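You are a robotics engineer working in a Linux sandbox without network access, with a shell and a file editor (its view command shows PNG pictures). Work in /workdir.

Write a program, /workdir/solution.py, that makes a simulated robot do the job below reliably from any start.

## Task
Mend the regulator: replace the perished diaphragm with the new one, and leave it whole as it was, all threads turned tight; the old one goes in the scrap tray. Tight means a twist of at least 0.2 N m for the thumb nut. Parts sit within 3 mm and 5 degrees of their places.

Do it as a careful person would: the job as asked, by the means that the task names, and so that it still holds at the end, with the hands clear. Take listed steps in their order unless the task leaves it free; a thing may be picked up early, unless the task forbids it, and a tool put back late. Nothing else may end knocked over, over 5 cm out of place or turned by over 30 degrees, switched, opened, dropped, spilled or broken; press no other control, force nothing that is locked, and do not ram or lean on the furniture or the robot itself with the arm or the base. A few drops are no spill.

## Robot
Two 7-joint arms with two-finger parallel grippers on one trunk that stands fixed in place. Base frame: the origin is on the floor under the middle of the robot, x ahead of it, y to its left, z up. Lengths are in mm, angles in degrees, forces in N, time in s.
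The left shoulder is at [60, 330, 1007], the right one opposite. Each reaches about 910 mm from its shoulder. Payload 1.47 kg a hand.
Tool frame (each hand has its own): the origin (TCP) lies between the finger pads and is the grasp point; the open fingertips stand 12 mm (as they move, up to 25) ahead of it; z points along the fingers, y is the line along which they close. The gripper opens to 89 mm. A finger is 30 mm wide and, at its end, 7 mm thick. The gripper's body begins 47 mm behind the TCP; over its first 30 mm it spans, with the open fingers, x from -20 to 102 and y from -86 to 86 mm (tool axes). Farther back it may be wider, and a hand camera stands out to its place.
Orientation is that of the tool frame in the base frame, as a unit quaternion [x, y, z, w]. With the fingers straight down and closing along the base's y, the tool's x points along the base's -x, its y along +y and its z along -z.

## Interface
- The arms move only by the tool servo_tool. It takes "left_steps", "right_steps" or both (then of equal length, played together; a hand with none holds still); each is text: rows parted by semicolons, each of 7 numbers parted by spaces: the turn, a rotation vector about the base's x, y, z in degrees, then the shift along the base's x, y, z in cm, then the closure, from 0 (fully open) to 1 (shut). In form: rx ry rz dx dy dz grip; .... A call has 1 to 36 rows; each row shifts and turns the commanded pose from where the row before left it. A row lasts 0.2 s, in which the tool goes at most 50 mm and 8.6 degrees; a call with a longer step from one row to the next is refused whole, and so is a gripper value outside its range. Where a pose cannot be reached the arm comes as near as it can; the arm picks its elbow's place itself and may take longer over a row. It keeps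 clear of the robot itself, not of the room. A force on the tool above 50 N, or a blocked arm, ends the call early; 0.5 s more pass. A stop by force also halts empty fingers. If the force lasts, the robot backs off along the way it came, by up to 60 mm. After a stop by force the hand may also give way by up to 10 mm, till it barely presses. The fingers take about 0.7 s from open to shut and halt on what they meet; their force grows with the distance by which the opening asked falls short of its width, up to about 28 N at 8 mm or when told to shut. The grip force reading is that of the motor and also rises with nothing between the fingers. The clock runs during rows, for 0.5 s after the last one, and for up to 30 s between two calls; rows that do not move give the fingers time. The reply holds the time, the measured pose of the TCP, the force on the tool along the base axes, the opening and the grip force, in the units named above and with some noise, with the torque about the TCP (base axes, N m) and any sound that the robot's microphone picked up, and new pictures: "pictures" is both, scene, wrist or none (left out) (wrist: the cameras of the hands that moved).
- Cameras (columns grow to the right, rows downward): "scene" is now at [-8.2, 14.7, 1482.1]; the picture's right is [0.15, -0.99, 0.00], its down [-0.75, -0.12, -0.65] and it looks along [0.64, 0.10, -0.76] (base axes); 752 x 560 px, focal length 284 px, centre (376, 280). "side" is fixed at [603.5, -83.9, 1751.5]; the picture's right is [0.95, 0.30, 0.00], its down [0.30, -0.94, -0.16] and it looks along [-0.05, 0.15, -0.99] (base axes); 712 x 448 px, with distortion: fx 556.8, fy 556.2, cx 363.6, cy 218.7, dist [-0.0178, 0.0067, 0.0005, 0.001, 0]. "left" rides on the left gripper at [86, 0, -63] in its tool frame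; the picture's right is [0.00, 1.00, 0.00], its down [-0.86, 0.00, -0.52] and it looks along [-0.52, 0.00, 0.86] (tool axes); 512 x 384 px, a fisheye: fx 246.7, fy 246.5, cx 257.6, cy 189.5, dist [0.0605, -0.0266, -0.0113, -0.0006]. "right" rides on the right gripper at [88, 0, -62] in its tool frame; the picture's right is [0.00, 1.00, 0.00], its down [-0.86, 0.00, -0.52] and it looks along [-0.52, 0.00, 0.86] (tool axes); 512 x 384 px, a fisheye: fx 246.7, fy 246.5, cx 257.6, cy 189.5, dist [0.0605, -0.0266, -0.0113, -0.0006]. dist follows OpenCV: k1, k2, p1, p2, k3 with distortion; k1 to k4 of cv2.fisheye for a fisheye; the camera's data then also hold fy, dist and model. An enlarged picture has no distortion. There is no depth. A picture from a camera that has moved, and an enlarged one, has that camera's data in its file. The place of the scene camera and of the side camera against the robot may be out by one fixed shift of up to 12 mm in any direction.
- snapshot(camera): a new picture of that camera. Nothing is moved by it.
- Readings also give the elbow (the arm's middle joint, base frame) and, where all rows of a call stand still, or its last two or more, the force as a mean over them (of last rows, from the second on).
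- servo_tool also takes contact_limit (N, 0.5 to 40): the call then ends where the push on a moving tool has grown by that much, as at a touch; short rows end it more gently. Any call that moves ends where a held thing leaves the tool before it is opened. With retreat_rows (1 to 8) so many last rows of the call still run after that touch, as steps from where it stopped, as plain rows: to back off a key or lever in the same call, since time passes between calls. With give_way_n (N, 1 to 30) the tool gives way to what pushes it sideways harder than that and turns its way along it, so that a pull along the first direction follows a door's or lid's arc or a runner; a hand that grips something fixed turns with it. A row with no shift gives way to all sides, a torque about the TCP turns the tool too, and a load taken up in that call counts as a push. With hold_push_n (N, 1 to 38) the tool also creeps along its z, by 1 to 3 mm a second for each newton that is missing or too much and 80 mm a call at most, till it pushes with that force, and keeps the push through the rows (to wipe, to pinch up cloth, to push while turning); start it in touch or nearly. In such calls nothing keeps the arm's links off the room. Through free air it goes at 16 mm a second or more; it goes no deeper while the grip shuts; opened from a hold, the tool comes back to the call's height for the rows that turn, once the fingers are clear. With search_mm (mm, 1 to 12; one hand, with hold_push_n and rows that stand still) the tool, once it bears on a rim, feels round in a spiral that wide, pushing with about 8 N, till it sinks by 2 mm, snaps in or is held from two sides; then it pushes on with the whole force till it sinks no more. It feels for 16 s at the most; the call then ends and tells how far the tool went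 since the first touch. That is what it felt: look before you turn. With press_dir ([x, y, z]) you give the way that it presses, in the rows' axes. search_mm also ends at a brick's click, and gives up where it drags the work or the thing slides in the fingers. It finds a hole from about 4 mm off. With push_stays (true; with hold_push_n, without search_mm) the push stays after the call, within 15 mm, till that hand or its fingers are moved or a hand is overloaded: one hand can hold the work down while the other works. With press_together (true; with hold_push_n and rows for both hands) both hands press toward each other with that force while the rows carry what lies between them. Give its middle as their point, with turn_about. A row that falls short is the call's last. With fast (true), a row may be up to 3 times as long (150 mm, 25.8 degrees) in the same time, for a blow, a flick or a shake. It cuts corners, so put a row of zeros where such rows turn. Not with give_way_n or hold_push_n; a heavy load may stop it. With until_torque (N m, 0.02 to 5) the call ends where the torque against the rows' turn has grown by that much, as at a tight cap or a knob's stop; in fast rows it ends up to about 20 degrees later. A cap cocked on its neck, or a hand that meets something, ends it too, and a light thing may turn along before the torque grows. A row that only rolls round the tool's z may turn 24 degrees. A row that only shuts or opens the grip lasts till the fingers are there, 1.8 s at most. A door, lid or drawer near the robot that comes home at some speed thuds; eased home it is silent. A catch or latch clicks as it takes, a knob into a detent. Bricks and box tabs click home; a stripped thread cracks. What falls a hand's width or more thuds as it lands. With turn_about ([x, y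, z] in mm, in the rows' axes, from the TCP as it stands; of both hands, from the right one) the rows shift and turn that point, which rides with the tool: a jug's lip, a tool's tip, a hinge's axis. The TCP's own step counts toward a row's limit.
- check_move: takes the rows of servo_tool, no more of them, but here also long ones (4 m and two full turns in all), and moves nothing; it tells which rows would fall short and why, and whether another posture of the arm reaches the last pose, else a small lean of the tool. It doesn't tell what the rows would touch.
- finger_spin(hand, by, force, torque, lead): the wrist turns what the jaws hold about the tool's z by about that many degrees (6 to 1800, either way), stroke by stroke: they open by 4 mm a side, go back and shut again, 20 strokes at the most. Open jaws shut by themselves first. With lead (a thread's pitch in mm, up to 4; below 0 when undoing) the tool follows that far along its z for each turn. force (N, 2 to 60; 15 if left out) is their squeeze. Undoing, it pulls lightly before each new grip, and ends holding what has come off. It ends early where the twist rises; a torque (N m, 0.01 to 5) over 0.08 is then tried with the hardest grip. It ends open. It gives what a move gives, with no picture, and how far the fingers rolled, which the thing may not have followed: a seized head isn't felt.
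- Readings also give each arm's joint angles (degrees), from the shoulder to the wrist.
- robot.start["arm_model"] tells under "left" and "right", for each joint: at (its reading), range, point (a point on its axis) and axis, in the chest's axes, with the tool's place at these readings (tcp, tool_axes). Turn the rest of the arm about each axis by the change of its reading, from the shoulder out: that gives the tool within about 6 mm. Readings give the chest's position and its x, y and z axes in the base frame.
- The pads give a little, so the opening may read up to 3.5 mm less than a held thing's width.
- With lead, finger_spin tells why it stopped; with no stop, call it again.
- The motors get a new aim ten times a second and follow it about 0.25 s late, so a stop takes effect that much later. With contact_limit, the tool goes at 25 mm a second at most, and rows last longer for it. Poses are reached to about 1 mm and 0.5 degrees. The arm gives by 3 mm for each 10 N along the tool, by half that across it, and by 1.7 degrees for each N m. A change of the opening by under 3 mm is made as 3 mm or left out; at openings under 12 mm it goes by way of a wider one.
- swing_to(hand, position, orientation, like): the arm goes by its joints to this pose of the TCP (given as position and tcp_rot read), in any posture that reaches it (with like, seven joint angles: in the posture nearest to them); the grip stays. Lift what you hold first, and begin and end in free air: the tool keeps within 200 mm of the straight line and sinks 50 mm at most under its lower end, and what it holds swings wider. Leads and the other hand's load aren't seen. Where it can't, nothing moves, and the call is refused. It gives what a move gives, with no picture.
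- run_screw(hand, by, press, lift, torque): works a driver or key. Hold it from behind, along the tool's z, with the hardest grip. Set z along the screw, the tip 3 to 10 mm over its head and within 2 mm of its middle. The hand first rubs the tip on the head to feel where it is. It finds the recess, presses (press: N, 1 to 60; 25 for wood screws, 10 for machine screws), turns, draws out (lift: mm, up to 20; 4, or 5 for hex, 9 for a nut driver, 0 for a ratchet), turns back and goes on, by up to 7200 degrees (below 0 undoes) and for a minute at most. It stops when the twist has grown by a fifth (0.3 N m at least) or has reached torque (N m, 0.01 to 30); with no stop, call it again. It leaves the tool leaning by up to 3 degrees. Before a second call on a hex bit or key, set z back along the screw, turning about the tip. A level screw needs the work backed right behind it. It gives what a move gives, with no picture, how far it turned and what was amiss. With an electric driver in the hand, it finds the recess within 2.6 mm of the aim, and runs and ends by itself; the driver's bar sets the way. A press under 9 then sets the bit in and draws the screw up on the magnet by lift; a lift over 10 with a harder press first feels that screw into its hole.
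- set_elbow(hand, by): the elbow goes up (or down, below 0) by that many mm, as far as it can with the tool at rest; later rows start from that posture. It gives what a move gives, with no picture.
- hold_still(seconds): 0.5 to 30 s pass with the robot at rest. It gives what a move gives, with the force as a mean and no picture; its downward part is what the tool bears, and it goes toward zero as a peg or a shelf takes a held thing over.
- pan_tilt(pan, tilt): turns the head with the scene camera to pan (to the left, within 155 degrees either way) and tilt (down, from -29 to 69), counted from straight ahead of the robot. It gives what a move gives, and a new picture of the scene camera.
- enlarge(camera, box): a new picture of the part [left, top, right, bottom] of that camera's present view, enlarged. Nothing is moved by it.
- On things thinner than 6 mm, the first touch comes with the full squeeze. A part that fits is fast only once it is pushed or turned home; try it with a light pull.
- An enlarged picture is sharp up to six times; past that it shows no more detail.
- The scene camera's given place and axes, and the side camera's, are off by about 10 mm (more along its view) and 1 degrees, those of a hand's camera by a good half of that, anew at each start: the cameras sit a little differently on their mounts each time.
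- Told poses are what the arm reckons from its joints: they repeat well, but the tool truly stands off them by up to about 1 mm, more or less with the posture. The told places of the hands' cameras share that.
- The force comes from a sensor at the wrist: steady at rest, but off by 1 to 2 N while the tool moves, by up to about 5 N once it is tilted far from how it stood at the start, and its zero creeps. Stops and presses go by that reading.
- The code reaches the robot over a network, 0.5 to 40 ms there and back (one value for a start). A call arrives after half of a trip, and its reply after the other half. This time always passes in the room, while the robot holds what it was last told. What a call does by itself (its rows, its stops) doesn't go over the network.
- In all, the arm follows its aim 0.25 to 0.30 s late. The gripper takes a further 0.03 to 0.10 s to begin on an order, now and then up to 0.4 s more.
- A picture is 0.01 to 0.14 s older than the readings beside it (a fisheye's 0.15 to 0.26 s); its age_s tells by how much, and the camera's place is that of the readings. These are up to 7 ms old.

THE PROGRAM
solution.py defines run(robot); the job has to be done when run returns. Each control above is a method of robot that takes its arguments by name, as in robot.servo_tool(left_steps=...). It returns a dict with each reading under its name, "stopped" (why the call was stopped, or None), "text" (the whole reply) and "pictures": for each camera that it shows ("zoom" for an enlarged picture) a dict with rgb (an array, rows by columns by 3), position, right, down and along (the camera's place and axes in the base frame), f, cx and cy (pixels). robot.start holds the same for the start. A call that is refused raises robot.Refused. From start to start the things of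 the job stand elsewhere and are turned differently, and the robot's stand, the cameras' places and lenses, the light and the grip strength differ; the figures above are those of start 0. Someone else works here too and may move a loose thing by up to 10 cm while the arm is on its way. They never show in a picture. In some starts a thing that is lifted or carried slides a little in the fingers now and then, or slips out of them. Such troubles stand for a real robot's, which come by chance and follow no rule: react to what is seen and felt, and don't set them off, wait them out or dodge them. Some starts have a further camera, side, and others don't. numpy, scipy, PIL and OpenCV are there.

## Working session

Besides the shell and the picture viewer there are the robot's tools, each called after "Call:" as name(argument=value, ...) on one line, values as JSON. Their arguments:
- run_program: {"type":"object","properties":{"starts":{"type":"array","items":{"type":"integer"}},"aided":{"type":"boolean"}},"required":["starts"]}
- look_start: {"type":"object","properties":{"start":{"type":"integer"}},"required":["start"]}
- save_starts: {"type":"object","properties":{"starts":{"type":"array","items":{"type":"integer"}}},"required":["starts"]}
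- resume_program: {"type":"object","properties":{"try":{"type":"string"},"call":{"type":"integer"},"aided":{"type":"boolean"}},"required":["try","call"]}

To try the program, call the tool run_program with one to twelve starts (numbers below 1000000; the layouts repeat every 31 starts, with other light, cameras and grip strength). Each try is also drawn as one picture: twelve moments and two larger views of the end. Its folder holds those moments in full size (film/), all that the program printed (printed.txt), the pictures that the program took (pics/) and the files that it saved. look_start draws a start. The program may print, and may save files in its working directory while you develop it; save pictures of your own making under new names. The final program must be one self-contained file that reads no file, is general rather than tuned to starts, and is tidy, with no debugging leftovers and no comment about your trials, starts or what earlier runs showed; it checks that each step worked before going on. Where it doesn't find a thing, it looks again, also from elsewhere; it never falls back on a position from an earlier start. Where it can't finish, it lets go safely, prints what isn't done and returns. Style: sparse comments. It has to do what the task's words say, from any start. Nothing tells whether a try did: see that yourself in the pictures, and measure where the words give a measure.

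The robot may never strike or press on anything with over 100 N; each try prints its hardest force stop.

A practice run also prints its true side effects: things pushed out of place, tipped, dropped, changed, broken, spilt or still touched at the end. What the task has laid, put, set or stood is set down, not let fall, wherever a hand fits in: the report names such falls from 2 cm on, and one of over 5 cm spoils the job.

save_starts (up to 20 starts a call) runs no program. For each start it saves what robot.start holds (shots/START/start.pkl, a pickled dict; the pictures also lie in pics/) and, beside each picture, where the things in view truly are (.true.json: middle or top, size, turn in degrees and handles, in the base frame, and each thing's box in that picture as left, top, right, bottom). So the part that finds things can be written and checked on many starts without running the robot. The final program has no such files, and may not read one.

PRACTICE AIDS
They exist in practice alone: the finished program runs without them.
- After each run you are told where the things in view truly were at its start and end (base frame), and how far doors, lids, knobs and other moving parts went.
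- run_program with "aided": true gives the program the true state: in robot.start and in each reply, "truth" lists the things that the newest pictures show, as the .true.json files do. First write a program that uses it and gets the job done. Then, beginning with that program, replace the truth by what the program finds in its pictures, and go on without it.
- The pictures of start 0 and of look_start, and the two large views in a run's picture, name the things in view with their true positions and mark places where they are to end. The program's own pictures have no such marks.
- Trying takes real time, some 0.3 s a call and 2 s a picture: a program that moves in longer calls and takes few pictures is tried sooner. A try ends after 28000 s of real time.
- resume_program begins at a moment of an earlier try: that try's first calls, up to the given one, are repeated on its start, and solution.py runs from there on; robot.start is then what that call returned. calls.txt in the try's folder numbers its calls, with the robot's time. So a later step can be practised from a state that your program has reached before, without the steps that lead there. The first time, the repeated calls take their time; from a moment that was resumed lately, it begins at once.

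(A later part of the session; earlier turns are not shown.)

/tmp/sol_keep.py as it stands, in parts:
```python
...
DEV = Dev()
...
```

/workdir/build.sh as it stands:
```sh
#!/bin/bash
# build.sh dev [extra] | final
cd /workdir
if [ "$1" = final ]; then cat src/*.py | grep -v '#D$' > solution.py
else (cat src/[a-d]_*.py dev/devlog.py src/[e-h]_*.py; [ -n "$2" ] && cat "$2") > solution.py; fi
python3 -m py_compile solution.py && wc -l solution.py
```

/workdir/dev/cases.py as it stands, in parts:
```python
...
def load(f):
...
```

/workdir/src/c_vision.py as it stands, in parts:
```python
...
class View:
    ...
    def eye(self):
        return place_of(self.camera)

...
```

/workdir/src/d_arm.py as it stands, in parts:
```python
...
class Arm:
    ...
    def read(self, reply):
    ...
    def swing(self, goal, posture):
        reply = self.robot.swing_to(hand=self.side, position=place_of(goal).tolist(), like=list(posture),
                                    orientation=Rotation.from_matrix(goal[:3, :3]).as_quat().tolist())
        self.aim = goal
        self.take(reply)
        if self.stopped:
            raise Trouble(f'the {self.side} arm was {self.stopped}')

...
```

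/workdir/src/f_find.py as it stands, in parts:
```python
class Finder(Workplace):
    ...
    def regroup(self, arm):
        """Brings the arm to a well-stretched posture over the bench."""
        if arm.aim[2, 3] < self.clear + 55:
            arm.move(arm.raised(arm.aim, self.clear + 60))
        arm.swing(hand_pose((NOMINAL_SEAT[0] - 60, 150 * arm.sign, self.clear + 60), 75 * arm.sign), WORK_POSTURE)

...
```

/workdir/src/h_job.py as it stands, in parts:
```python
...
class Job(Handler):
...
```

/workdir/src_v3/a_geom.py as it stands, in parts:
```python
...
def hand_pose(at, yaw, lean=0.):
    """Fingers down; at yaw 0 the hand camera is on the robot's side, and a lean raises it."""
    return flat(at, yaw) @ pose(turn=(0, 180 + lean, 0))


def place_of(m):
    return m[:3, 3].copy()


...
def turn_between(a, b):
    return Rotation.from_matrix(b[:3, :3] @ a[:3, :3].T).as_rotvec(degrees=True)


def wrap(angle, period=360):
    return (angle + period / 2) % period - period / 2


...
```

View /workdir/runs/026_start64/film/00_0s.png

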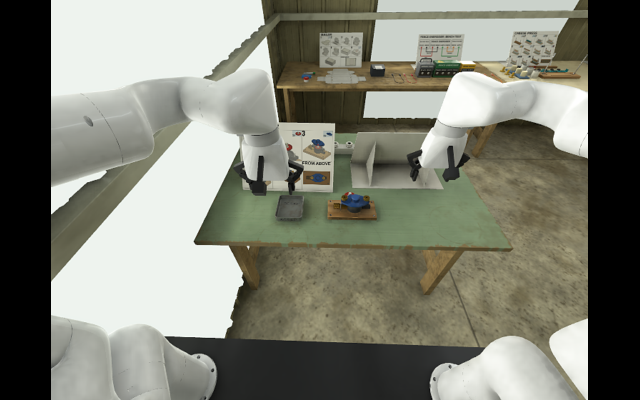

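```bash
cd /workdir; cat > /tmp/p.py <<'E'
import pickle,glob,numpy as np
for s in sorted(int(p.split('/')[1]) for p in glob.glob('shots/*/start.pkl')):
    d=pickle.load(open(f'shots/{s}/start.pkl','rb'))
    print(s,s%31,'L',np.round(d['left_position']),np.round(d['left_joint angles']),np.round(d['left_elbow']),'R',np.round(d['right_position']),np.round(d['right_joint angles']),np.round(d['right_elbow']), np.round(d['left_tcp_rot'],2), np.round(d['right_tcp_rot'],2))
E
python3 /tmp/p.py | sed 's/\. */ /g' | cut -c1-230; grep -h "max left" runs/02[1456]*/log.txt | awk '{print $NF}' | sort -n | tr '\n' ' '; ls dev
```

```text
0 0 L [ 354 165 1110 ] [  61 -30 -23 119 -11 89 -139 ] [  28 430 1285 ] R [ 343 -189 1118 ] [  67 -36 -27 120 -15 93 -136 ] [  30 -461 1272 ] [ 0 1 -0 0 ] [0 1 0 0 ]
1 1 L [ 448 292 1016 ] [  54 -24 -42 126 -16 73 -160 ] [  41 417 1291 ] R [ 374 -115 1081 ] [  55 -20 -17 117 -6 82 -140 ] [  43 -382 1300 ] [0 1 0 0 ] [ 0 1 0 -0 ]
2 2 L [ 436 156 1048 ] [  40 -13 -14 117 -3 76 -152 ] [  55 350 1304 ] R [ 448 -213 1080 ] [ 101 -41 -59 111 -34 93 -132 ] [ 136 -489 1247 ] [0 1 0 0 ] [ 0 1 0 -0 ]
3 3 L [ 357 163 1096 ] [  61 -29 -23 121 -11 87 -139 ] [  29 429 1286 ] R [ 381 -94 1062 ] [  46 -16 -8 118 -2 78 -141 ] [  44 -357 1303 ] [0 1 0 0 ] [0 1 0 0 ]
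4 4 L [ 441 139 1025 ] [  40 -10 -13 118 -2 72 -151 ] [  66 340 1304 ] R [ 362 -148 1084 ] [  59 -26 -22 121 -10 84 -139 ] [  32 -415 1291 ] [ 0 1 0 -0 ] [0 1 0 0 ]
5 5 L [ 430 171 1052 ] [  40 -16 -14 118 -4 77 -153 ] [  46 359 1303 ] R [ 421 -191 1058 ] [  82 -30 -48 119 -22 82 -139 ] [  82 -450 1279 ] [0 1 0 0 ] [0 1 0 0 ]
6 6 L [ 340 195 1116 ] [  61 -35 -23 121 -13 92 -139 ] [  14 454 1274 ] R [ 373 -120 1110 ] [  59 -20 -20 113 -7 87 -140 ] [  46 -387 1299 ] [0 1 0 0 ] [0 1 0 0 ]
7 7 L [ 359 157 1098 ] [  61 -28 -23 120 -11 87 -139 ] [  31 424 1288 ] R [ 419 -197 1085 ] [  81 -30 -46 115 -21 87 -140 ] [  79 -449 1279 ] [0 1 0 0 ] [0 1 0 0 ]
8 8 L [ 424 186 1028 ] [  39 -18 -15 124 -5 73 -154 ] [  38 366 1302 ] R [ 414 -205 1083 ] [  80 -32 -45 117 -22 87 -139 ] [  75 -458 1275 ] [0 1 0 0 ] [0 1 0 0 ]
9 9 L [ 381 90 1101 ] [  49 -15 -11 110 -3 85 -141 ] [  51 356 1303 ] R [ 432 -287 1032 ] [  65 -32 -46 125 -23 79 -152 ] [  41 -460 1274 ] [0 1 0 0 ] [0 1 0 0 ]
10 10 L [ 358 157 1091 ] [  61 -29 -24 121 -11 86 -139 ] [  32 426 1287 ] R [ 368 -136 1110 ] [  58 -23 -20 115 -8 87 -140 ] [  37 -399 1296 ] [0 1 0 0 ] [0 1 0 0 ]
11 11 L [ 426 179 1062 ] [  39 -17 -14 118 -4 78 -154 ] [  41 362 1302 ] R [ 408 -217 1031 ] [  79 -36 -47 127 -26 80 -138 ] [  70 -477 1266 ] [ 0 1 0 -0 ] [0 1 0 0 ]
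12 12 L [ 440 142 1032 ] [  40 -11 -13 118 -2 73 -152 ] [  64 342 1304 ] R [ 370 -128 1091 ] [  60 -22 -21 117 -8 84 -139 ] [  42 -398 1296 ] [ 0 1 -0 0 ] [0 1 0 0 ]
13 13 L [ 363 148 1106 ] [  60 -26 -22 117 -10 88 -139 ] [  36 413 1292 ] R [ 445 -242 1084 ] [  96 -43 -57 112 -35 95 -135 ] [ 123 -503 1241 ] [0 1 0 0 ] [0 1 0 0 ]
14 14 L [ 367 135 1097 ] [  61 -24 -22 117 -9 86 -139 ] [  41 406 1294 ] R [ 415 -206 1042 ] [  80 -33 -48 124 -24 81 -138 ] [  76 -464 1272 ] [0 1 0 0 ] [0 1 0 0 ]
15 15 L [ 433 163 1058 ] [  40 -14 -14 116 -3 78 -153 ] [  51 354 1304 ] R [ 405 -224 1061 ] [  78 -36 -45 123 -25 85 -139 ] [  65 -478 1265 ] [0 1 0 0 ] [0 1 0 0 ]
62 0 L [ 424 187 1086 ] [  38 -18 -14 115 -4 82 -154 ] [  37 365 1302 ] R [ 406 -223 1071 ] [  78 -36 -44 121 -24 87 -139 ] [  65 -475 1267 ] [0 1 0 0 ] [ 0 1 -0 0 ]
63 1 L [ 458 248 1055 ] [  70 -23 -48 117 -17 80 -153 ] [  68 421 1290 ] R [ 434 -160 1073 ] [  85 -23 -50 113 -17 83 -140 ] [  93 -415 1290 ] [0 1 0 0 ] [0 1 0 0 ]
64 2 L [ 442 138 1065 ] [  53 -11 -24 112 -5 79 -149 ] [  71 351 1304 ] R [ 547 -317 1028 ] [ 103 -29 -85 104 -30 80 -156 ] [ 142 -454 1265 ] [0 1 0 0 ] [0 1 0 0 ]
65 3 L [ 422 188 1078 ] [  38 -18 -14 116 -4 81 -155 ] [  35 366 1301 ] R [ 429 -176 1072 ] [  84 -26 -48 115 -20 83 -140 ] [  88 -431 1286 ] [0 1 0 0 ] [ 0 1 -0 0 ]
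66 4 L [ 374 118 1068 ] [  61 -21 -22 120 -8 80 -138 ] [  47 393 1298 ] R [ 412 -210 1090 ] [  80 -32 -44 116 -22 88 -140 ] [  73 -460 1274 ] [0 1 0 0 ] [0 1 0 0 ]
67 5 L [ 430 171 1078 ] [  39 -15 -14 114 -4 81 -154 ] [  46 357 1303 ] R [ 414 -206 1018 ] [  79 -33 -48 127 -25 77 -138 ] [  74 -465 1272 ] [0 1 0 0 ] [-0 1 0 0 ]
68 6 L [ 398 236 1109 ] [  35 -25 -15 117 -6 88 -158 ] [   5 386 1294 ] R [ 432 -166 1021 ] [  83 -23 -50 122 -18 74 -140 ] [  89 -420 1289 ] [ 0 1 0 -0 ] [ 0 1 -0 0 ]
69 7 L [ 464 230 1020 ] [  76 -22 -54 120 -18 74 -150 ] [  82 419 1290 ] R [ 351 -174 1107 ] [  64 -32 -25 120 -13 90 -138 ] [  29 -442 1281 ] [0 1 0 0 ] [-0 1 -0 0 ]
70 8 L [ 409 216 1047 ] [  37 -23 -16 125 -6 77 -156 ] [  16 382 1297 ] R [ 364 -143 1084 ] [  59 -26 -22 120 -9 84 -139 ] [  35 -411 1292 ] [0 1 0 0 ] [0 1 0 0 ]
71 9 L [ 372 121 1068 ] [  45 -20 -10 120 -3 80 -143 ] [  29 374 1300 ] R [ 380 -264 1083 ] [  74 -44 -40 124 -27 93 -139 ] [  43 -509 1244 ] [0 1 0 0 ] [0 1 0 0 ]
72 10 L [ 414 207 1091 ] [  37 -21 -15 116 -5 84 -156 ] [  23 375 1299 ] R [ 429 -174 1050 ] [  84 -26 -50 118 -20 80 -139 ] [  90 -433 1285 ] [0 1 0 0 ] [0 1 0 0 ]
73 11 L [ 351 173 1114 ] [  52 -29 -17 119 -8 90 -143 ] [  11 418 1287 ] R [ 412 -211 1077 ] [  79 -33 -45 118 -23 87 -139 ] [  72 -464 1273 ] [ 0 1 0 -0 ] [0 1 0 0 ]
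74 12 L [ 480 235 1010 ] [  91 -28 -66 118 -26 76 -145 ] [ 110 448 1276 ] R [ 406 -221 1056 ] [  78 -36 -45 123 -25 84 -139 ] [  66 -476 1266 ] [ 0 1 -0 0 ] [0 1 0 0 ]
95 2 L [ 385 74 1055 ] [  47 -13 -8 116 -2 77 -140 ] [  55 346 1304 ] R [ 387 -254 1062 ] [  74 -42 -42 126 -27 88 -139 ] [  46 -502 1250 ] [0 1 0 0 ] [0 1 0 0 ]
126 2 L [ 381 91 1060 ] [  50 -16 -12 118 -3 78 -140 ] [  49 360 1303 ] R [ 409 -216 1084 ] [  78 -34 -44 118 -23 88 -139 ] [  69 -467 1271 ] [0 1 0 0 ] [ 0 1 -0 0 ]
157 2 L [ 447 118 1030 ] [  42 -7 -12 114 -2 73 -150 ] [  77 329 1304 ] R [ 354 -166 1117 ] [  64 -30 -25 117 -12 91 -138 ] [  35 -435 1284 ] [0 1 0 0 ] [0 1 0 0 ]
188 2 L [ 453 94 1023 ] [  29 -4 2 112 0 72 -149 ] [  88 312 1303 ] R [ 454 -262 1013 ] [  86 -38 -60 123 -32 80 -142 ] [  94 -492 1255 ] [0 1 0 0 ] [0 1 0 0 ]
219 2 L [ 436 153 1056 ] [  54 -14 -25 115 -6 78 -150 ] [  64 362 1303 ] R [ 384 -258 1081 ] [  74 -43 -41 123 -27 92 -139 ] [  47 -504 1249 ] [ 0 1 0 -0 ] [0 1 0 0 ]
250 2 L [ 372 123 1104 ] [  45 -20 -9 114 -3 86 -143 ] [  29 373 1300 ] R [ 425 -259 1028 ] [  89 -48 -56 124 -38 88 -134 ] [  98 -527 1227 ] [0 1 0 0 ] [0 1 0 0 ]
281 2 L [ 365 143 1113 ] [  45 -23 -10 115 -4 88 -144 ] [  20 384 1297 ] R [ 380 -264 1083 ] [  74 -44 -40 124 -27 93 -139 ] [  43 -509 1244 ] [0 1 0 0 ] [0 1 0 0 ]
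375.2 376.0 376.0 376.0 376.0 376.0 376.1 376.1 376.1 376.1 376.1 376.1 376.1 376.1 376.1 376.2 376.2 376.2 376.2 377.0 377.0 377.0 377.0 377.0 377.0 377.0 377.0 377.1 377.1 377.1 377.1 377.2 378.0 378.0 378.0 385.1 394.0 415.9 base.py
c1.py
c2.py
c3.py
c4.py
c5.py
c6.py
c7.py
cam.py
cases.py
devlog.py
e1.py
e10.py
e11.py
e12.py
e2.py
e3.py
e4.py
e5.py
e6.py
e7.py
e8.py
e9.py
fix0.npy
fs.py
h1.py
ih.py
lay.py
lg
m14.pkl
mont.py
mount0.npy
o1.py
o10.py
o11.py
o12.py
o13.py
o2.py
o3.py
o4.py
o5.py
o6.py
o7.py
o8.py
o9.py
off.py
t1.py
tools_sheet.py
```

```bash
cd /workdir; grep "max left" runs/02[1456]*/log.txt | awk '$NF>377.5{print $1,$NF}'; python3 - <<'E'
import pickle,numpy as np
d=pickle.load(open('shots/64/start.pkl','rb'))
import pprint; pprint.pprint(d['arm_model']['left'],width=200)
for n in (0,1,2,34):
    s=pickle.load(open('runs/026_start64/state_%03d.pkl'%n,'rb'))
    a=s['arms'][0]; print(n,a['joints'],a['at'][:3,3],a['force'],a['stopped'])
E
grep -l arm_model dev/*.py; grep -h "leant" runs/*/log.txt runs/*/printed.txt | cut -c1-150 | head -20; grep -l "leant" runs/*/log.txt runs/*/printed.txt
```

```text
runs/024_start11/log.txt: 378.0
runs/024_start37/log.txt: 415.9
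runs/024_start41/log.txt: 378.0
runs/025_start0/log.txt: 394.0
runs/026_start46/log.txt: 378.0
runs/026_start64/log.txt: 385.1
{'at': [53.39, -11.2, -24.04, 111.67, -4.65, 78.64, -149.34],
 'axis': [[0.0, 0.0, -1.0], [0.8027, 0.5964, 0.0], [0.1158, -0.1559, -0.981], [0.4948, 0.8654, -0.0791], [-0.8431, 0.5001, 0.1974], [0.5102, 0.86, 0.0003], [0.0003, -0.0006, 1.0]],
 'point': [[60.0, 330.0, 0.0], [60.0, 330.0, 0.0], [26.1, 375.7, 287.4], [71.3, 350.7, 296.7], [376.4, 177.0, 304.8], [376.4, 177.0, 304.8], [441.7, 138.3, 207.8]],
 'range': [[-175.0, 175.0], [-116.0, 118.0], [-175.0, 175.0], [-3.0, 181.0], [-175.0, 175.0], [-95.0, 178.0], [-175.0, 175.0]],
 'slides': [False, False, False, False, False, False, False],
 'tcp': [441.6, 138.3, 58.0],
 'tool_axes': [[-1.0, 0.0003, 0.0003], [0.0003, 1.0, 0.0006], [-0.0003, 0.0006, -1.0]]}
0 [53.4, -11.2, -24.0, 111.7, -4.6, 78.6, -149.3] [ 441.7  138.1 1065. ] [0. 0. 0.] 
1 [34.8, -24.2, -17.0, 119.5, -5.4, 83.9, -145.5] [ 407.7  242.5 1087.6] [0.1 0.1 0.1] stopped (left hand): the arm was blocked; the commanded pose is now the measured one
2 [27.5, -24.1, -11.4, 120.1, -3.5, 84.2, -146.8] [ 403.6  246.6 1086.6] [ 0.1  0.1 -0.1] stopped (left hand): the arm was blocked (forearm on something outside); the commanded pose is now the measured one
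34 [43.6, 54.5, -8.4, 46.0, 6.9, 79.8, 52.3] [ 593.  -116.7  903. ] [0.  0.2 0.1] 
dev/lay.py
    2     reply: the left forearm leant on something, up to 12 N | stopped in row 7 (left hand): the arm was blocked; the commanded pose is now the me
    4     reply: the left forearm leant on something, up to 21 N | stopped in row 2 (left hand): the arm was blocked (forearm on something outside); t
    4     reply: left hand out of reach, approached as far as the arm can: row 1 | the left forearm leant on something, up to 15 N
    6     reply: the left forearm leant on something, up to 26 N | stopped in row 3 (left hand): the arm was blocked; the commanded pose is now the me
   26     reply: the left forearm leant on something, up to 10 N
   28     reply: the left forearm leant on something, up to 66 N | stopped in row 3 (left hand): the arm was blocked (forearm on something outside); t
   29     reply: the left forearm leant on something, up to 23 N
   31     reply: the left forearm leant on something, up to 57 N | stopped in row 3 (left hand): the arm was blocked (forearm on something outside); t
   58 #37     reply: the left forearm leant on something, up to 109 N | stopped in row 6 (left hand): the arm was blocked; the commanded pose is now t
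   60 #38     reply: the left forearm leant on something, up to 8 N
   63 #39     reply: the left forearm leant on something, up to 11 N
    1 #1     reply: the left forearm leant on something, up to 59 N | stopped (left hand): the arm was blocked; the commanded pose is now the measured
    3 #2     reply: the left forearm leant on something, up to 47 N | stopped (left hand): the arm was blocked (forearm on something outside); the com
 t=41.4 p [ 400.9  228.  1098.1] yaw -0.2 tilt [ -0.41 -46.8 ] f [ 0.2  0.2 -0.7] tq [-0.09  0.08  0.08] w 60.1 0.1 q [  68.  -62.  -58.  135.    2.  
 t=42.0 p [ 379.6 -400.2  999.3] yaw -44.9 tilt [-0.12  0.3 ] f [-0.1  0.1 -0.2] tq [-0.03 -0.01  0.  ] w 88.9 0.0 q [  31.  -37.  -35.  138.  -20.   
 t=45.5 p [400.7 -99.2 979.2] yaw -89.7 tilt [-0.24 -0.08] f [-0.4  0.1  0.1] tq [-0.02 -0.07  0.01] w 29.6 0.1 q [ 38. -11.  -4. 127.  -1.  65. -55.]
 t=49.5 p [400.3 -99.7 979.3] yaw -0.1 tilt [ 0.11 -0.  ] f [0.  0.4 0.3] tq [-0.06  0.    0.  ] w 29.6 0.0 q [  45.  -12.  -10.  127.   -2.   64. -14
 t=56.0 p [400.8 -99.4 979.1] yaw -179.8 tilt [-0.11 -0.  ] f [-0.2  0.2  0. ] tq [-0.04 -0.03  0.  ] w 29.6 0.0 q [ 32. -11.   2. 127.   1.  64.  33.
scene [-5.0000e+00 -4.0000e-01  1.4846e+03] 376.0 (560, 752, 3) the left forearm leant on something, up to 7 N | stops so far: 1
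right 90 [655.3 -99.6 929.9] -49.4 None the left forearm leant on something, up to 9 N | stops so far: 1
runs/014_start2/log.txt
runs/015_start13/log.txt
runs/015_start2/log.txt
runs/016_start6/log.txt
runs/026_start64/log.txt
runs/013_start1/printed.txt
runs/013_start13/printed.txt
runs/013_start2/printed.txt
runs/013_start9/printed.txt
runs/014_start2/printed.txt
runs/015_start13/printed.txt
runs/015_start2/printed.txt
runs/016_start6/printed.txt
runs/026_start64/printed.txt
```

View /workdir/shots/64/pics/000_scene.png

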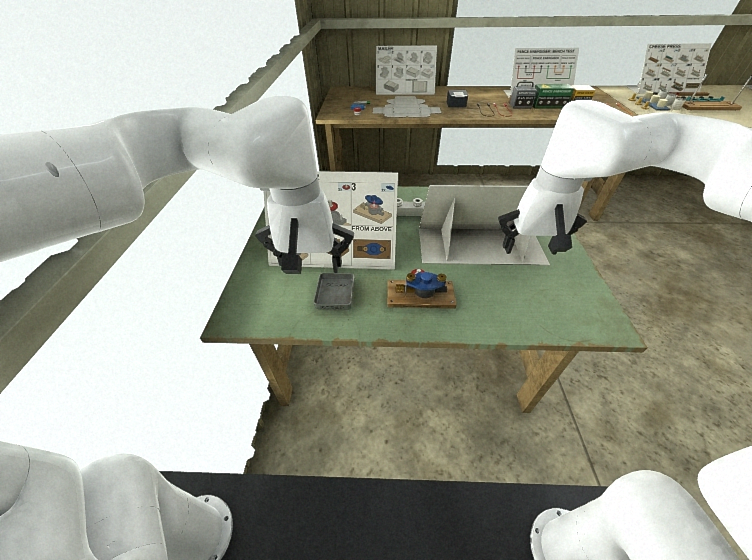

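```bash
cd /workdir; cat > dev/fk.py <<'E'
import pickle,glob,numpy as np
from scipy.spatial.transform import Rotation as R
D=pickle.load(open('/workdir/shots/64/start.pkl','rb'))
def fk(q,side='left'):
    m=D['arm_model'][side]; T=np.eye(4); pts=[]
    for i in range(7):
        p=np.array(m['point'][i]); a=np.array(m['axis'][i]); a=a/np.linalg.norm(a)
        pts.append(T[:3,:3]@p+T[:3,3])
        S=np.eye(4); S[:3,:3]=R.from_rotvec(a*(q[i]-m['at'][i]),degrees=True).as_matrix(); S[:3,3]=p-S[:3,:3]@p
        T=T@S
    E=np.eye(4); E[:3,:3]=np.array(m['tool_axes']).T; E[:3,3]=m['tcp']
    E=T@E; E[2,3]+=1007
    return np.array(pts)+[0,0,1007],E
if __name__=='__main__':
    for run in sorted(glob.glob('/workdir/runs/026_*')):
        fs=sorted(glob.glob(run+'/state_*.pkl'))
        for f in fs[:7]+fs[-1:]:
            s=pickle.load(open(f,'rb'))
            a=s['arms'][0]
            if abs(a['at'][0,3]-350)<5 or s['n']<3:
                print(run[-12:],s['n'],a['joints'],a['at'][:3,3],fk(a['joints'])[0][[2,3,4]].round().tolist())
E
python3 dev/fk.py
```

```text
/026_start34 0 [83.8, -40.8, -46.1, 119.0, -28.1, 91.7, -135.3] [ 401.5  229.7 1084.3] [[39.0, 520.0, 1229.0], [80.0, 497.0, 1253.0], [347.0, 283.0, 1331.0]]
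/026_start34 32 [15.0, -36.8, -8.7, 127.0, -5.1, 89.2, -142.1] [ 349.9  320.  1100.4] [[-110.0, 375.0, 1242.0], [-67.0, 372.0, 1273.0], [273.0, 331.0, 1347.0]]
/026_start34 54 [14.8, -36.7, -8.6, 126.9, -5.0, 89.3, -141.8] [ 349.8  319.7 1100.4] [[-109.0, 375.0, 1242.0], [-67.0, 372.0, 1273.0], [274.0, 331.0, 1347.0]]
/026_start34 143 [16.3, -36.8, -9.6, 126.9, -5.7, 89.4, -141.2] [ 350.   320.6 1100.1] [[-108.0, 379.0, 1242.0], [-66.0, 376.0, 1273.0], [274.0, 332.0, 1347.0]]
/026_start34 314 [16.2, -36.9, -9.3, 127.0, -5.7, 89.3, -141.2] [ 349.6  319.4 1100.4] [[-109.0, 379.0, 1241.0], [-67.0, 376.0, 1272.0], [273.0, 331.0, 1347.0]]
/026_start39 0 [88.5, -30.0, -64.4, 119.7, -27.7, 75.9, -145.3] [ 474.4  245.8 1009.2] [[56.0, 476.0, 1261.0], [104.0, 458.0, 1272.0], [411.0, 289.0, 1256.0]]
/026_start39 58 [16.2, -36.6, -9.5, 126.7, -5.6, 89.5, -141.2] [ 349.8  320.1 1100.3] [[-108.0, 379.0, 1242.0], [-65.0, 375.0, 1273.0], [275.0, 332.0, 1347.0]]
/026_start39 148 [15.9, -36.8, -9.2, 127.0, -5.5, 89.3, -141.5] [ 349.8  320.1 1099.8] [[-109.0, 378.0, 1242.0], [-67.0, 375.0, 1273.0], [274.0, 331.0, 1346.0]]
/026_start39 163 [15.9, -36.8, -9.2, 127.0, -5.5, 89.3, -141.5] [ 349.8  320.1 1099.8] [[-109.0, 378.0, 1242.0], [-67.0, 375.0, 1273.0], [274.0, 331.0, 1346.0]]
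/026_start39 411 [16.0, -36.7, -9.2, 126.8, -5.6, 89.4, -141.5] [ 350.2  319.4 1100.4] [[-108.0, 378.0, 1242.0], [-66.0, 375.0, 1273.0], [274.0, 331.0, 1347.0]]
/026_start42 0 [61.2, -24.0, -22.6, 119.0, -9.0, 83.5, -138.6] [ 368.4  133.2 1084.5] [[3.0, 434.0, 1275.0], [42.0, 405.0, 1294.0], [311.0, 184.0, 1331.0]]
/026_start42 54 [16.1, -36.6, -9.4, 126.7, -5.6, 89.5, -141.6] [ 350.2  320.5 1100.2] [[-108.0, 378.0, 1242.0], [-65.0, 375.0, 1273.0], [275.0, 331.0, 1347.0]]
/026_start42 144 [16.3, -36.8, -9.4, 126.9, -5.8, 89.4, -141.3] [ 349.9  320.1 1100. ] [[-108.0, 379.0, 1242.0], [-66.0, 376.0, 1273.0], [274.0, 331.0, 1347.0]]
/026_start42 159 [16.3, -36.8, -9.4, 126.9, -5.8, 89.4, -141.3] [ 349.9  320.1 1100. ] [[-108.0, 379.0, 1242.0], [-66.0, 376.0, 1273.0], [274.0, 331.0, 1347.0]]
/026_start42 312 [16.4, -36.7, -9.5, 126.8, -5.7, 89.4, -141.0] [ 350.1  319.4 1100.3] [[-108.0, 379.0, 1242.0], [-66.0, 376.0, 1273.0], [275.0, 331.0, 1347.0]]
/026_start43 0 [38.0, -21.4, -16.2, 127.2, -6.2, 73.6, -155.5] [ 412.8  208.9 1028.3] [[-24.0, 396.0, 1280.0], [22.0, 378.0, 1298.0], [344.0, 240.0, 1275.0]]
/026_start43 54 [15.5, -36.6, -9.0, 126.8, -5.3, 89.4, -141.5] [ 349.8  319.9 1100.3] [[-108.0, 377.0, 1242.0], [-66.0, 373.0, 1273.0], [275.0, 331.0, 1347.0]]
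/026_start43 160 [15.9, -36.5, -9.2, 126.7, -5.6, 89.5, -141.4] [ 350.1  320.2 1099.7] [[-108.0, 378.0, 1243.0], [-65.0, 374.0, 1273.0], [275.0, 331.0, 1347.0]]
/026_start43 175 [15.9, -36.5, -9.2, 126.7, -5.6, 89.5, -141.4] [ 350.1  320.2 1099.7] [[-108.0, 378.0, 1243.0], [-65.0, 374.0, 1273.0], [275.0, 331.0, 1347.0]]
/026_start43 329 [15.3, -36.5, -8.9, 126.8, -5.1, 89.4, -141.6] [ 349.9  319.4 1099.9] [[-108.0, 376.0, 1243.0], [-66.0, 373.0, 1273.0], [275.0, 331.0, 1347.0]]
/026_start44 0 [52.3, -19.6, -14.7, 116.5, -4.9, 82.6, -141.0] [ 374.6  115.2 1085.8] [[-0.0, 408.0, 1283.0], [40.0, 378.0, 1300.0], [315.0, 163.0, 1332.0]]
/026_start44 54 [16.3, -36.7, -9.6, 126.8, -5.7, 89.5, -141.3] [ 350.1  320.5 1100.5] [[-108.0, 379.0, 1242.0], [-66.0, 376.0, 1273.0], [275.0, 332.0, 1347.0]]
/026_start44 95 [16.3, -36.7, -9.6, 126.8, -5.7, 89.5, -141.3] [ 350.1  320.5 1100.5] [[-108.0, 379.0, 1242.0], [-66.0, 376.0, 1273.0], [275.0, 332.0, 1347.0]]
/026_start44 137 [16.3, -36.7, -9.6, 126.8, -5.7, 89.5, -141.3] [ 350.1  320.5 1100.5] [[-108.0, 379.0, 1242.0], [-66.0, 376.0, 1273.0], [275.0, 332.0, 1347.0]]
/026_start44 152 [16.3, -36.7, -9.6, 126.8, -5.7, 89.5, -141.3] [ 350.1  320.5 1100.5] [[-108.0, 379.0, 1242.0], [-66.0, 376.0, 1273.0], [275.0, 332.0, 1347.0]]
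/026_start44 310 [15.9, -36.9, -9.2, 127.1, -5.7, 89.1, -141.4] [ 350.3  320.7 1099.9] [[-109.0, 378.0, 1241.0], [-67.0, 375.0, 1272.0], [274.0, 331.0, 1346.0]]
/026_start45 0 [38.6, -19.5, -15.6, 123.7, -5.2, 75.2, -154.8] [ 419.   196.5 1040.2] [[-16.0, 391.0, 1283.0], [30.0, 372.0, 1300.0], [350.0, 229.0, 1287.0]]
/026_start45 54 [16.4, -36.8, -9.6, 126.9, -5.7, 89.4, -141.1] [ 349.8  320.3 1100.1] [[-108.0, 380.0, 1242.0], [-66.0, 376.0, 1273.0], [274.0, 332.0, 1347.0]]
/026_start45 144 [16.5, -36.5, -9.7, 126.7, -5.8, 89.6, -141.3] [ 349.9  320.3 1099.9] [[-107.0, 380.0, 1243.0], [-65.0, 376.0, 1273.0], [276.0, 332.0, 1347.0]]
/026_start45 159 [16.5, -36.5, -9.7, 126.7, -5.8, 89.6, -141.3] [ 349.9  320.3 1099.9] [[-107.0, 380.0, 1243.0], [-65.0, 376.0, 1273.0], [276.0, 332.0, 1347.0]]
/026_start45 316 [16.7, -36.9, -9.9, 126.9, -5.8, 89.4, -141.3] [ 349.7  320.2 1100.1] [[-108.0, 381.0, 1241.0], [-66.0, 377.0, 1272.0], [274.0, 333.0, 1347.0]]
/026_start46 0 [27.6, -4.1, 3.1, 112.6, 0.2, 71.5, -149.5] [ 452.6   96.3 1020.7] [[41.0, 340.0, 1299.0], [86.0, 313.0, 1303.0], [387.0, 135.0, 1268.0]]
/026_start46 54 [16.2, -36.8, -9.4, 126.9, -5.7, 89.3, -141.3] [ 349.9  320.2 1100.5] [[-109.0, 379.0, 1242.0], [-66.0, 376.0, 1273.0], [274.0, 331.0, 1347.0]]
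/026_start46 95 [16.2, -36.8, -9.4, 126.9, -5.7, 89.3, -141.3] [ 349.9  320.2 1100.5] [[-109.0, 379.0, 1242.0], [-66.0, 376.0, 1273.0], [274.0, 331.0, 1347.0]]
/026_start46 131 [16.2, -36.8, -9.4, 126.9, -5.7, 89.3, -141.3] [ 349.9  320.2 1100.5] [[-109.0, 379.0, 1242.0], [-66.0, 376.0, 1273.0], [274.0, 331.0, 1347.0]]
/026_start46 153 [16.2, -36.8, -9.4, 126.9, -5.7, 89.3, -141.3] [ 349.9  320.2 1100.5] [[-109.0, 379.0, 1242.0], [-66.0, 376.0, 1273.0], [274.0, 331.0, 1347.0]]
/026_start46 163 [16.2, -36.8, -9.4, 126.9, -5.7, 89.3, -141.3] [ 349.9  320.2 1100.5] [[-109.0, 379.0, 1242.0], [-66.0, 376.0, 1273.0], [274.0, 331.0, 1347.0]]
/026_start46 431 [16.6, -36.9, -9.7, 126.9, -5.8, 89.4, -141.1] [ 349.8  319.8 1100.9] [[-109.0, 380.0, 1241.0], [-66.0, 377.0, 1272.0], [274.0, 332.0, 1347.0]]
/026_start63 0 [69.5, -23.1, -48.1, 116.6, -17.2, 79.7, -153.1] [ 458.1  247.9 1055.2] [[20.0, 438.0, 1276.0], [68.0, 421.0, 1290.0], [390.0, 283.0, 1302.0]]
/026_start63 34 [15.0, -36.8, -8.7, 127.1, -5.1, 89.2, -142.2] [ 349.7  320.  1099.9] [[-110.0, 375.0, 1242.0], [-67.0, 372.0, 1273.0], [274.0, 331.0, 1346.0]]
/026_start63 56 [16.1, -36.9, -9.3, 127.0, -5.6, 89.3, -141.3] [ 349.4  319.7 1100.5] [[-109.0, 379.0, 1241.0], [-67.0, 375.0, 1272.0], [273.0, 331.0, 1347.0]]
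/026_start64 0 [53.4, -11.2, -24.0, 111.7, -4.6, 78.6, -149.3] [ 441.7  138.1 1065. ] [[26.0, 376.0, 1294.0], [71.0, 351.0, 1304.0], [376.0, 177.0, 1312.0]]
/026_start64 1 [34.8, -24.2, -17.0, 119.5, -5.4, 83.9, -145.5] [ 407.7  242.5 1087.6] [[-39.0, 399.0, 1274.0], [8.0, 385.0, 1295.0], [339.0, 275.0, 1334.0]]
/026_start64 2 [27.5, -24.1, -11.4, 120.1, -3.5, 84.2, -146.8] [ 403.6  246.6 1086.6] [[-46.0, 385.0, 1274.0], [0.0, 373.0, 1295.0], [335.0, 273.0, 1334.0]]
/026_start64 73 [16.3, -37.0, -9.7, 127.2, -5.7, 89.2, -141.6] [ 349.6  320.5 1099.2] [[-109.0, 380.0, 1241.0], [-67.0, 376.0, 1272.0], [274.0, 333.0, 1346.0]]
/026_start64 114 [16.3, -37.0, -9.7, 127.2, -5.7, 89.2, -141.6] [ 349.6  320.5 1099.2] [[-109.0, 380.0, 1241.0], [-67.0, 376.0, 1272.0], [274.0, 333.0, 1346.0]]
/026_start64 156 [16.3, -37.0, -9.7, 127.2, -5.7, 89.2, -141.6] [ 349.6  320.5 1099.2] [[-109.0, 380.0, 1241.0], [-67.0, 376.0, 1272.0], [274.0, 333.0, 1346.0]]
/026_start64 363 [15.8, -36.6, -9.1, 126.9, -5.5, 89.3, -141.3] [ 349.9  319.9 1100. ] [[-108.0, 378.0, 1242.0], [-66.0, 374.0, 1273.0], [275.0, 331.0, 1346.0]]
/026_start65 0 [38.5, -18.0, -14.3, 116.4, -4.4, 81.1, -154.6] [ 422.4  188.2 1077.9] [[-11.0, 386.0, 1286.0], [35.0, 366.0, 1301.0], [354.0, 221.0, 1325.0]]
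/026_start65 32 [15.6, -36.9, -9.2, 127.0, -5.4, 89.1, -141.8] [ 350.   320.4 1100.1] [[-109.0, 377.0, 1241.0], [-67.0, 374.0, 1272.0], [273.0, 332.0, 1347.0]]
/026_start65 54 [16.1, -36.8, -9.5, 127.0, -5.5, 89.3, -141.5] [ 350.   320.1 1099.7] [[-109.0, 379.0, 1242.0], [-66.0, 376.0, 1273.0], [274.0, 332.0, 1346.0]]
/026_start65 144 [16.3, -36.9, -9.5, 126.9, -5.6, 89.4, -141.3] [ 349.5  319.6 1100.5] [[-109.0, 379.0, 1241.0], [-67.0, 376.0, 1272.0], [274.0, 332.0, 1347.0]]
/026_start65 400 [16.3, -36.7, -9.4, 126.8, -5.7, 89.4, -141.4] [ 349.9  319.9 1100. ] [[-108.0, 379.0, 1242.0], [-66.0, 376.0, 1273.0], [274.0, 331.0, 1347.0]]
```

```bash
cd /workdir; cat > /tmp/q.py <<'E'
import sys; sys.path.insert(0,'/workdir/dev')
from fk import *
from scipy.optimize import least_squares
src=open('/workdir/src/a_geom.py').read(); exec(src)
np.set_printoptions(suppress=True,precision=1,linewidth=200)
def ik(goal,j1,seed):
    def f(x):
        E=fk([j1,*x])[1]
        return np.r_[E[:3,3]-goal[:3,3],5*turn_between(E,goal)]
    r=least_squares(f,seed[1:]); return np.r_[j1,r.x],r.cost
for goal,seed in ((hand_pose((350,320,1100),30),(5,-35,0,120,0,85,-140)),(hand_pose((350,290,1100),30),(5,-35,0,120,0,85,-140)),(hand_pose((380,290,1100),30),(5,-35,0,120,0,85,-140)),(hand_pose((590,150,930),75),(20,25,0,100,0,75,-80))):
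    print(goal[:3,3])
    for j1 in (-20,-10,-5,0,5,10,20,30,40):
        q,c=ik(goal,j1,np.array(seed,float)); print('  ',q,round(c,3),fk(q)[0][[2,3,4]].round().tolist())
E
python3 /tmp/q.py; python3 - <<'E'
import sys; sys.path.insert(0,'/workdir/dev')
from fk import *
import cv2
for f in ('a_geom','b_shapes','c_vision'): exec(open(f'/workdir/src/{f}.py').read())
for s,pts in ((64,[(203,340),(645,348),(262,215)]),):
    d=pickle.load(open(f'/workdir/shots/{s}/start.pkl','rb')); p=d['pictures']['scene']
    for u,v in pts:
        r=np.array(p['along'])+np.array(p['right'])*(u-p['cx'])/p['f']+np.array(p['down'])*(v-p['cy'])/p['f']
        e=np.array(p['position']); print(s,u,v,(e+r*(740-e[2])/r[2]).round())
    for u,v in ((250,470),(275,370),(232,540)):
        r=np.array(p['along'])+np.array(p['right'])*(u-p['cx'])/p['f']+np.array(p['down'])*(v-p['cy'])/p['f']
        e=np.array(p['position']); print('floor',u,v,(e+r*(0-e[2])/r[2]).round())
E
```

```text
[ 350.  320. 1100.]
   [ -20.   -37.6   14.5  126.7    8.8   90.  -158.4] 0.0 [[-108.0, 269.0, 1239.0], [-66.0, 270.0, 1270.0], [275.0, 309.0, 1347.0]]
   [ -10.   -36.4    8.   126.8    4.7   89.3 -153.6] 0.0 [[-111.0, 300.0, 1243.0], [-69.0, 300.0, 1274.0], [274.0, 315.0, 1347.0]]
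   [  -5.   -36.1    4.6  126.9    2.7   89.1 -151.3] 0.0 [[-112.0, 315.0, 1244.0], [-70.0, 314.0, 1274.0], [274.0, 318.0, 1347.0]]
   [   0.   -36.     1.3  126.9    0.8   89.  -149. ] 0.0 [[-112.0, 330.0, 1244.0], [-70.0, 329.0, 1275.0], [274.0, 321.0, 1347.0]]
   [   5.   -36.    -2.   126.9   -1.2   89.1 -146.6] 0.0 [[-112.0, 345.0, 1244.0], [-69.0, 343.0, 1275.0], [274.0, 325.0, 1347.0]]
   [  10.   -36.2   -5.4  126.9   -3.2   89.2 -144.3] 0.0 [[-110.0, 360.0, 1243.0], [-68.0, 358.0, 1274.0], [274.0, 328.0, 1347.0]]
   [  20.   -37.1  -11.9  126.8   -7.2   89.7 -139.5] 0.0 [[-106.0, 390.0, 1241.0], [-64.0, 387.0, 1272.0], [275.0, 334.0, 1347.0]]
   [  30.   -38.7  -18.3  126.6  -11.3   90.6 -134.6] 0.0 [[-99.0, 422.0, 1236.0], [-57.0, 416.0, 1267.0], [277.0, 340.0, 1347.0]]
   [  40.   -41.1  -24.2  126.3  -15.7   92.2 -129.3] 0.0 [[-88.0, 454.0, 1228.0], [-46.0, 447.0, 1259.0], [279.0, 347.0, 1347.0]]
[ 350.  290. 1100.]
   [ -20.   -38.1   18.3  126.3   11.2   90.4 -155.3] 0.0 [[-110.0, 268.0, 1237.0], [-67.0, 266.0, 1268.0], [274.0, 283.0, 1347.0]]
   [ -10.   -36.5   11.9  126.5    7.    89.5 -150.5] 0.0 [[-112.0, 300.0, 1242.0], [-69.0, 296.0, 1273.0], [274.0, 289.0, 1347.0]]
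   [  -5.   -36.     8.6  126.5    5.    89.2 -148.1] 0.0 [[-112.0, 315.0, 1244.0], [-69.0, 311.0, 1274.0], [274.0, 293.0, 1347.0]]
   [   0.   -35.7    5.3  126.6    3.1   89.  -145.8] 0.0 [[-111.0, 330.0, 1245.0], [-68.0, 325.0, 1275.0], [274.0, 296.0, 1347.0]]
   [   5.   -35.5    1.9  126.6    1.1   88.9 -143.5] 0.0 [[-109.0, 345.0, 1246.0], [-67.0, 339.0, 1276.0], [275.0, 299.0, 1347.0]]
   [  10.   -35.5   -1.5  126.6   -0.8   88.9 -141.2] 0.0 [[-107.0, 360.0, 1246.0], [-65.0, 353.0, 1276.0], [275.0, 302.0, 1347.0]]
   [  20.   -36.    -8.2  126.5   -4.8   89.1 -136.5] 0.0 [[-102.0, 389.0, 1244.0], [-60.0, 381.0, 1275.0], [276.0, 308.0, 1347.0]]
   [  30.   -37.1  -14.7  126.4   -8.8   89.8 -131.8] 0.0 [[-93.0, 418.0, 1241.0], [-51.0, 410.0, 1271.0], [278.0, 314.0, 1347.0]]
   [  40.   -39.1  -20.9  126.1  -13.    91.  -126.8] 0.0 [[-81.0, 449.0, 1234.0], [-40.0, 439.0, 1265.0], [280.0, 320.0, 1347.0]]
[ 380.  290. 1100.]
   [ -20.   -32.1   19.2  122.5   10.1   88.1 -153.9] 0.0 [[-86.0, 277.0, 1255.0], [-41.0, 275.0, 1282.0], [304.0, 285.0, 1347.0]]
   [ -10.   -30.6   12.3  122.6    6.2   87.4 -149.7] 0.0 [[-87.0, 304.0, 1259.0], [-42.0, 301.0, 1285.0], [304.0, 291.0, 1347.0]]
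   [  -5.   -30.2    8.7  122.7    4.4   87.2 -147.7] 0.0 [[-87.0, 317.0, 1260.0], [-41.0, 313.0, 1286.0], [304.0, 293.0, 1347.0]]
   [   0.   -29.9    5.1  122.7    2.6   87.  -145.7] 0.0 [[-86.0, 330.0, 1261.0], [-41.0, 325.0, 1287.0], [304.0, 296.0, 1347.0]]
   [   5.   -29.7    1.5  122.7    0.8   87.  -143.7] 0.0 [[-85.0, 343.0, 1261.0], [-39.0, 337.0, 1287.0], [304.0, 298.0, 1347.0]]
   [  10.   -29.7   -2.1  122.7   -1.    87.  -141.8] 0.0 [[-83.0, 355.0, 1261.0], [-38.0, 349.0, 1287.0], [305.0, 301.0, 1347.0]]
   [  20.   -30.2   -9.3  122.7   -4.7   87.2 -137.8] 0.0 [[-79.0, 380.0, 1260.0], [-34.0, 373.0, 1286.0], [306.0, 306.0, 1347.0]]
   [  30.   -31.4  -16.3  122.6   -8.4   87.8 -133.7] 0.0 [[-72.0, 406.0, 1257.0], [-27.0, 398.0, 1283.0], [307.0, 311.0, 1347.0]]
   [  40.   -33.2  -23.   122.4  -12.4   88.7 -129.3] 0.0 [[-63.0, 433.0, 1252.0], [-19.0, 423.0, 1279.0], [309.0, 317.0, 1347.0]]
[590. 150. 930.]
   [-20.   25.5  46.2  98.2 -20.1  64.9 -73. ] 0.0 [[178.0, 373.0, 1271.0], [222.0, 349.0, 1256.0], [526.0, 190.0, 1177.0]]
   [-10.   22.   33.6  98.5 -13.4  63.5 -77.3] 0.0 [[168.0, 349.0, 1279.0], [213.0, 328.0, 1262.0], [523.0, 185.0, 1177.0]]
   [ -5.   20.9  27.6  98.6 -10.7  63.1 -79.1] 0.0 [[164.0, 339.0, 1281.0], [210.0, 319.0, 1264.0], [522.0, 183.0, 1177.0]]
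   [  0.   20.1  21.7  98.7  -8.2  62.7 -80.8] 0.0 [[161.0, 330.0, 1282.0], [206.0, 311.0, 1265.0], [521.0, 181.0, 1177.0]]
   [  5.   19.5  15.8  98.8  -5.9  62.5 -82.3] 0.0 [[157.0, 322.0, 1283.0], [204.0, 303.0, 1266.0], [520.0, 179.0, 1177.0]]
   [ 10.   19.1  10.1  98.8  -3.7  62.4 -83.8] 0.0 [[155.0, 313.0, 1284.0], [201.0, 296.0, 1267.0], [519.0, 178.0, 1177.0]]
   [ 20.   18.9  -1.4  98.8   0.5  62.3 -86.6] 0.0 [[149.0, 298.0, 1284.0], [196.0, 282.0, 1267.0], [518.0, 174.0, 1177.0]]
   [ 30.   19.3 -12.9  98.8   4.8  62.5 -89.4] 0.0 [[144.0, 282.0, 1284.0], [191.0, 268.0, 1267.0], [517.0, 170.0, 1177.0]]
   [ 40.   20.5 -24.6  98.7   9.4  62.9 -92.5] 0.0 [[138.0, 264.0, 1281.0], [187.0, 252.0, 1265.0], [516.0, 166.0, 1177.0]]
64 203 340 [474. 476. 740.]
64 645 348 [ 471. -699.  740.]
64 262 215 [1046.  466.  740.]
floor 250 470 [337. 519.   0.]
floor 275 370 [779. 520.   0.]
floor 232 540 [114. 520.   0.]
```

```bash
cd /workdir; cat > dev/p1.py <<'E'
def run(robot):
    robot = DEV.wrap(robot)
    job = Job(robot)
    def show(tag, arm):
        print(tag, arm.side, place_of(arm.at), arm.joints, DEV.r[arm.side + '_elbow'], 'leant' in DEV.r['text'], DEV.t)
    LIKE = (-10, -36, 10, 127, 6, 89, -151)
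    for arm in job.arms:
        print('start', arm.joints, robot.start[arm.side + '_elbow'])
        arm.swing(arm.at, LIKE); show('tuck', arm)
        arm.swing(hand_pose((350, 300 * arm.sign, 1100), 30 * arm.sign), LIKE); show('rest', arm)
    for arm in job.arms:
        for like in (LIKE, (-20, -38, 17, 127, 10, 90, -156), (-30, -40, 23, 127, 14, 91, -160)):
            job.regroup(arm); show('work', arm)
            arm.swing(hand_pose((350, 300 * arm.sign, 1100), 30 * arm.sign), like); show('rest', arm)
E
./build.sh dev dev/p1.py
```

```text
1547 solution.py
```

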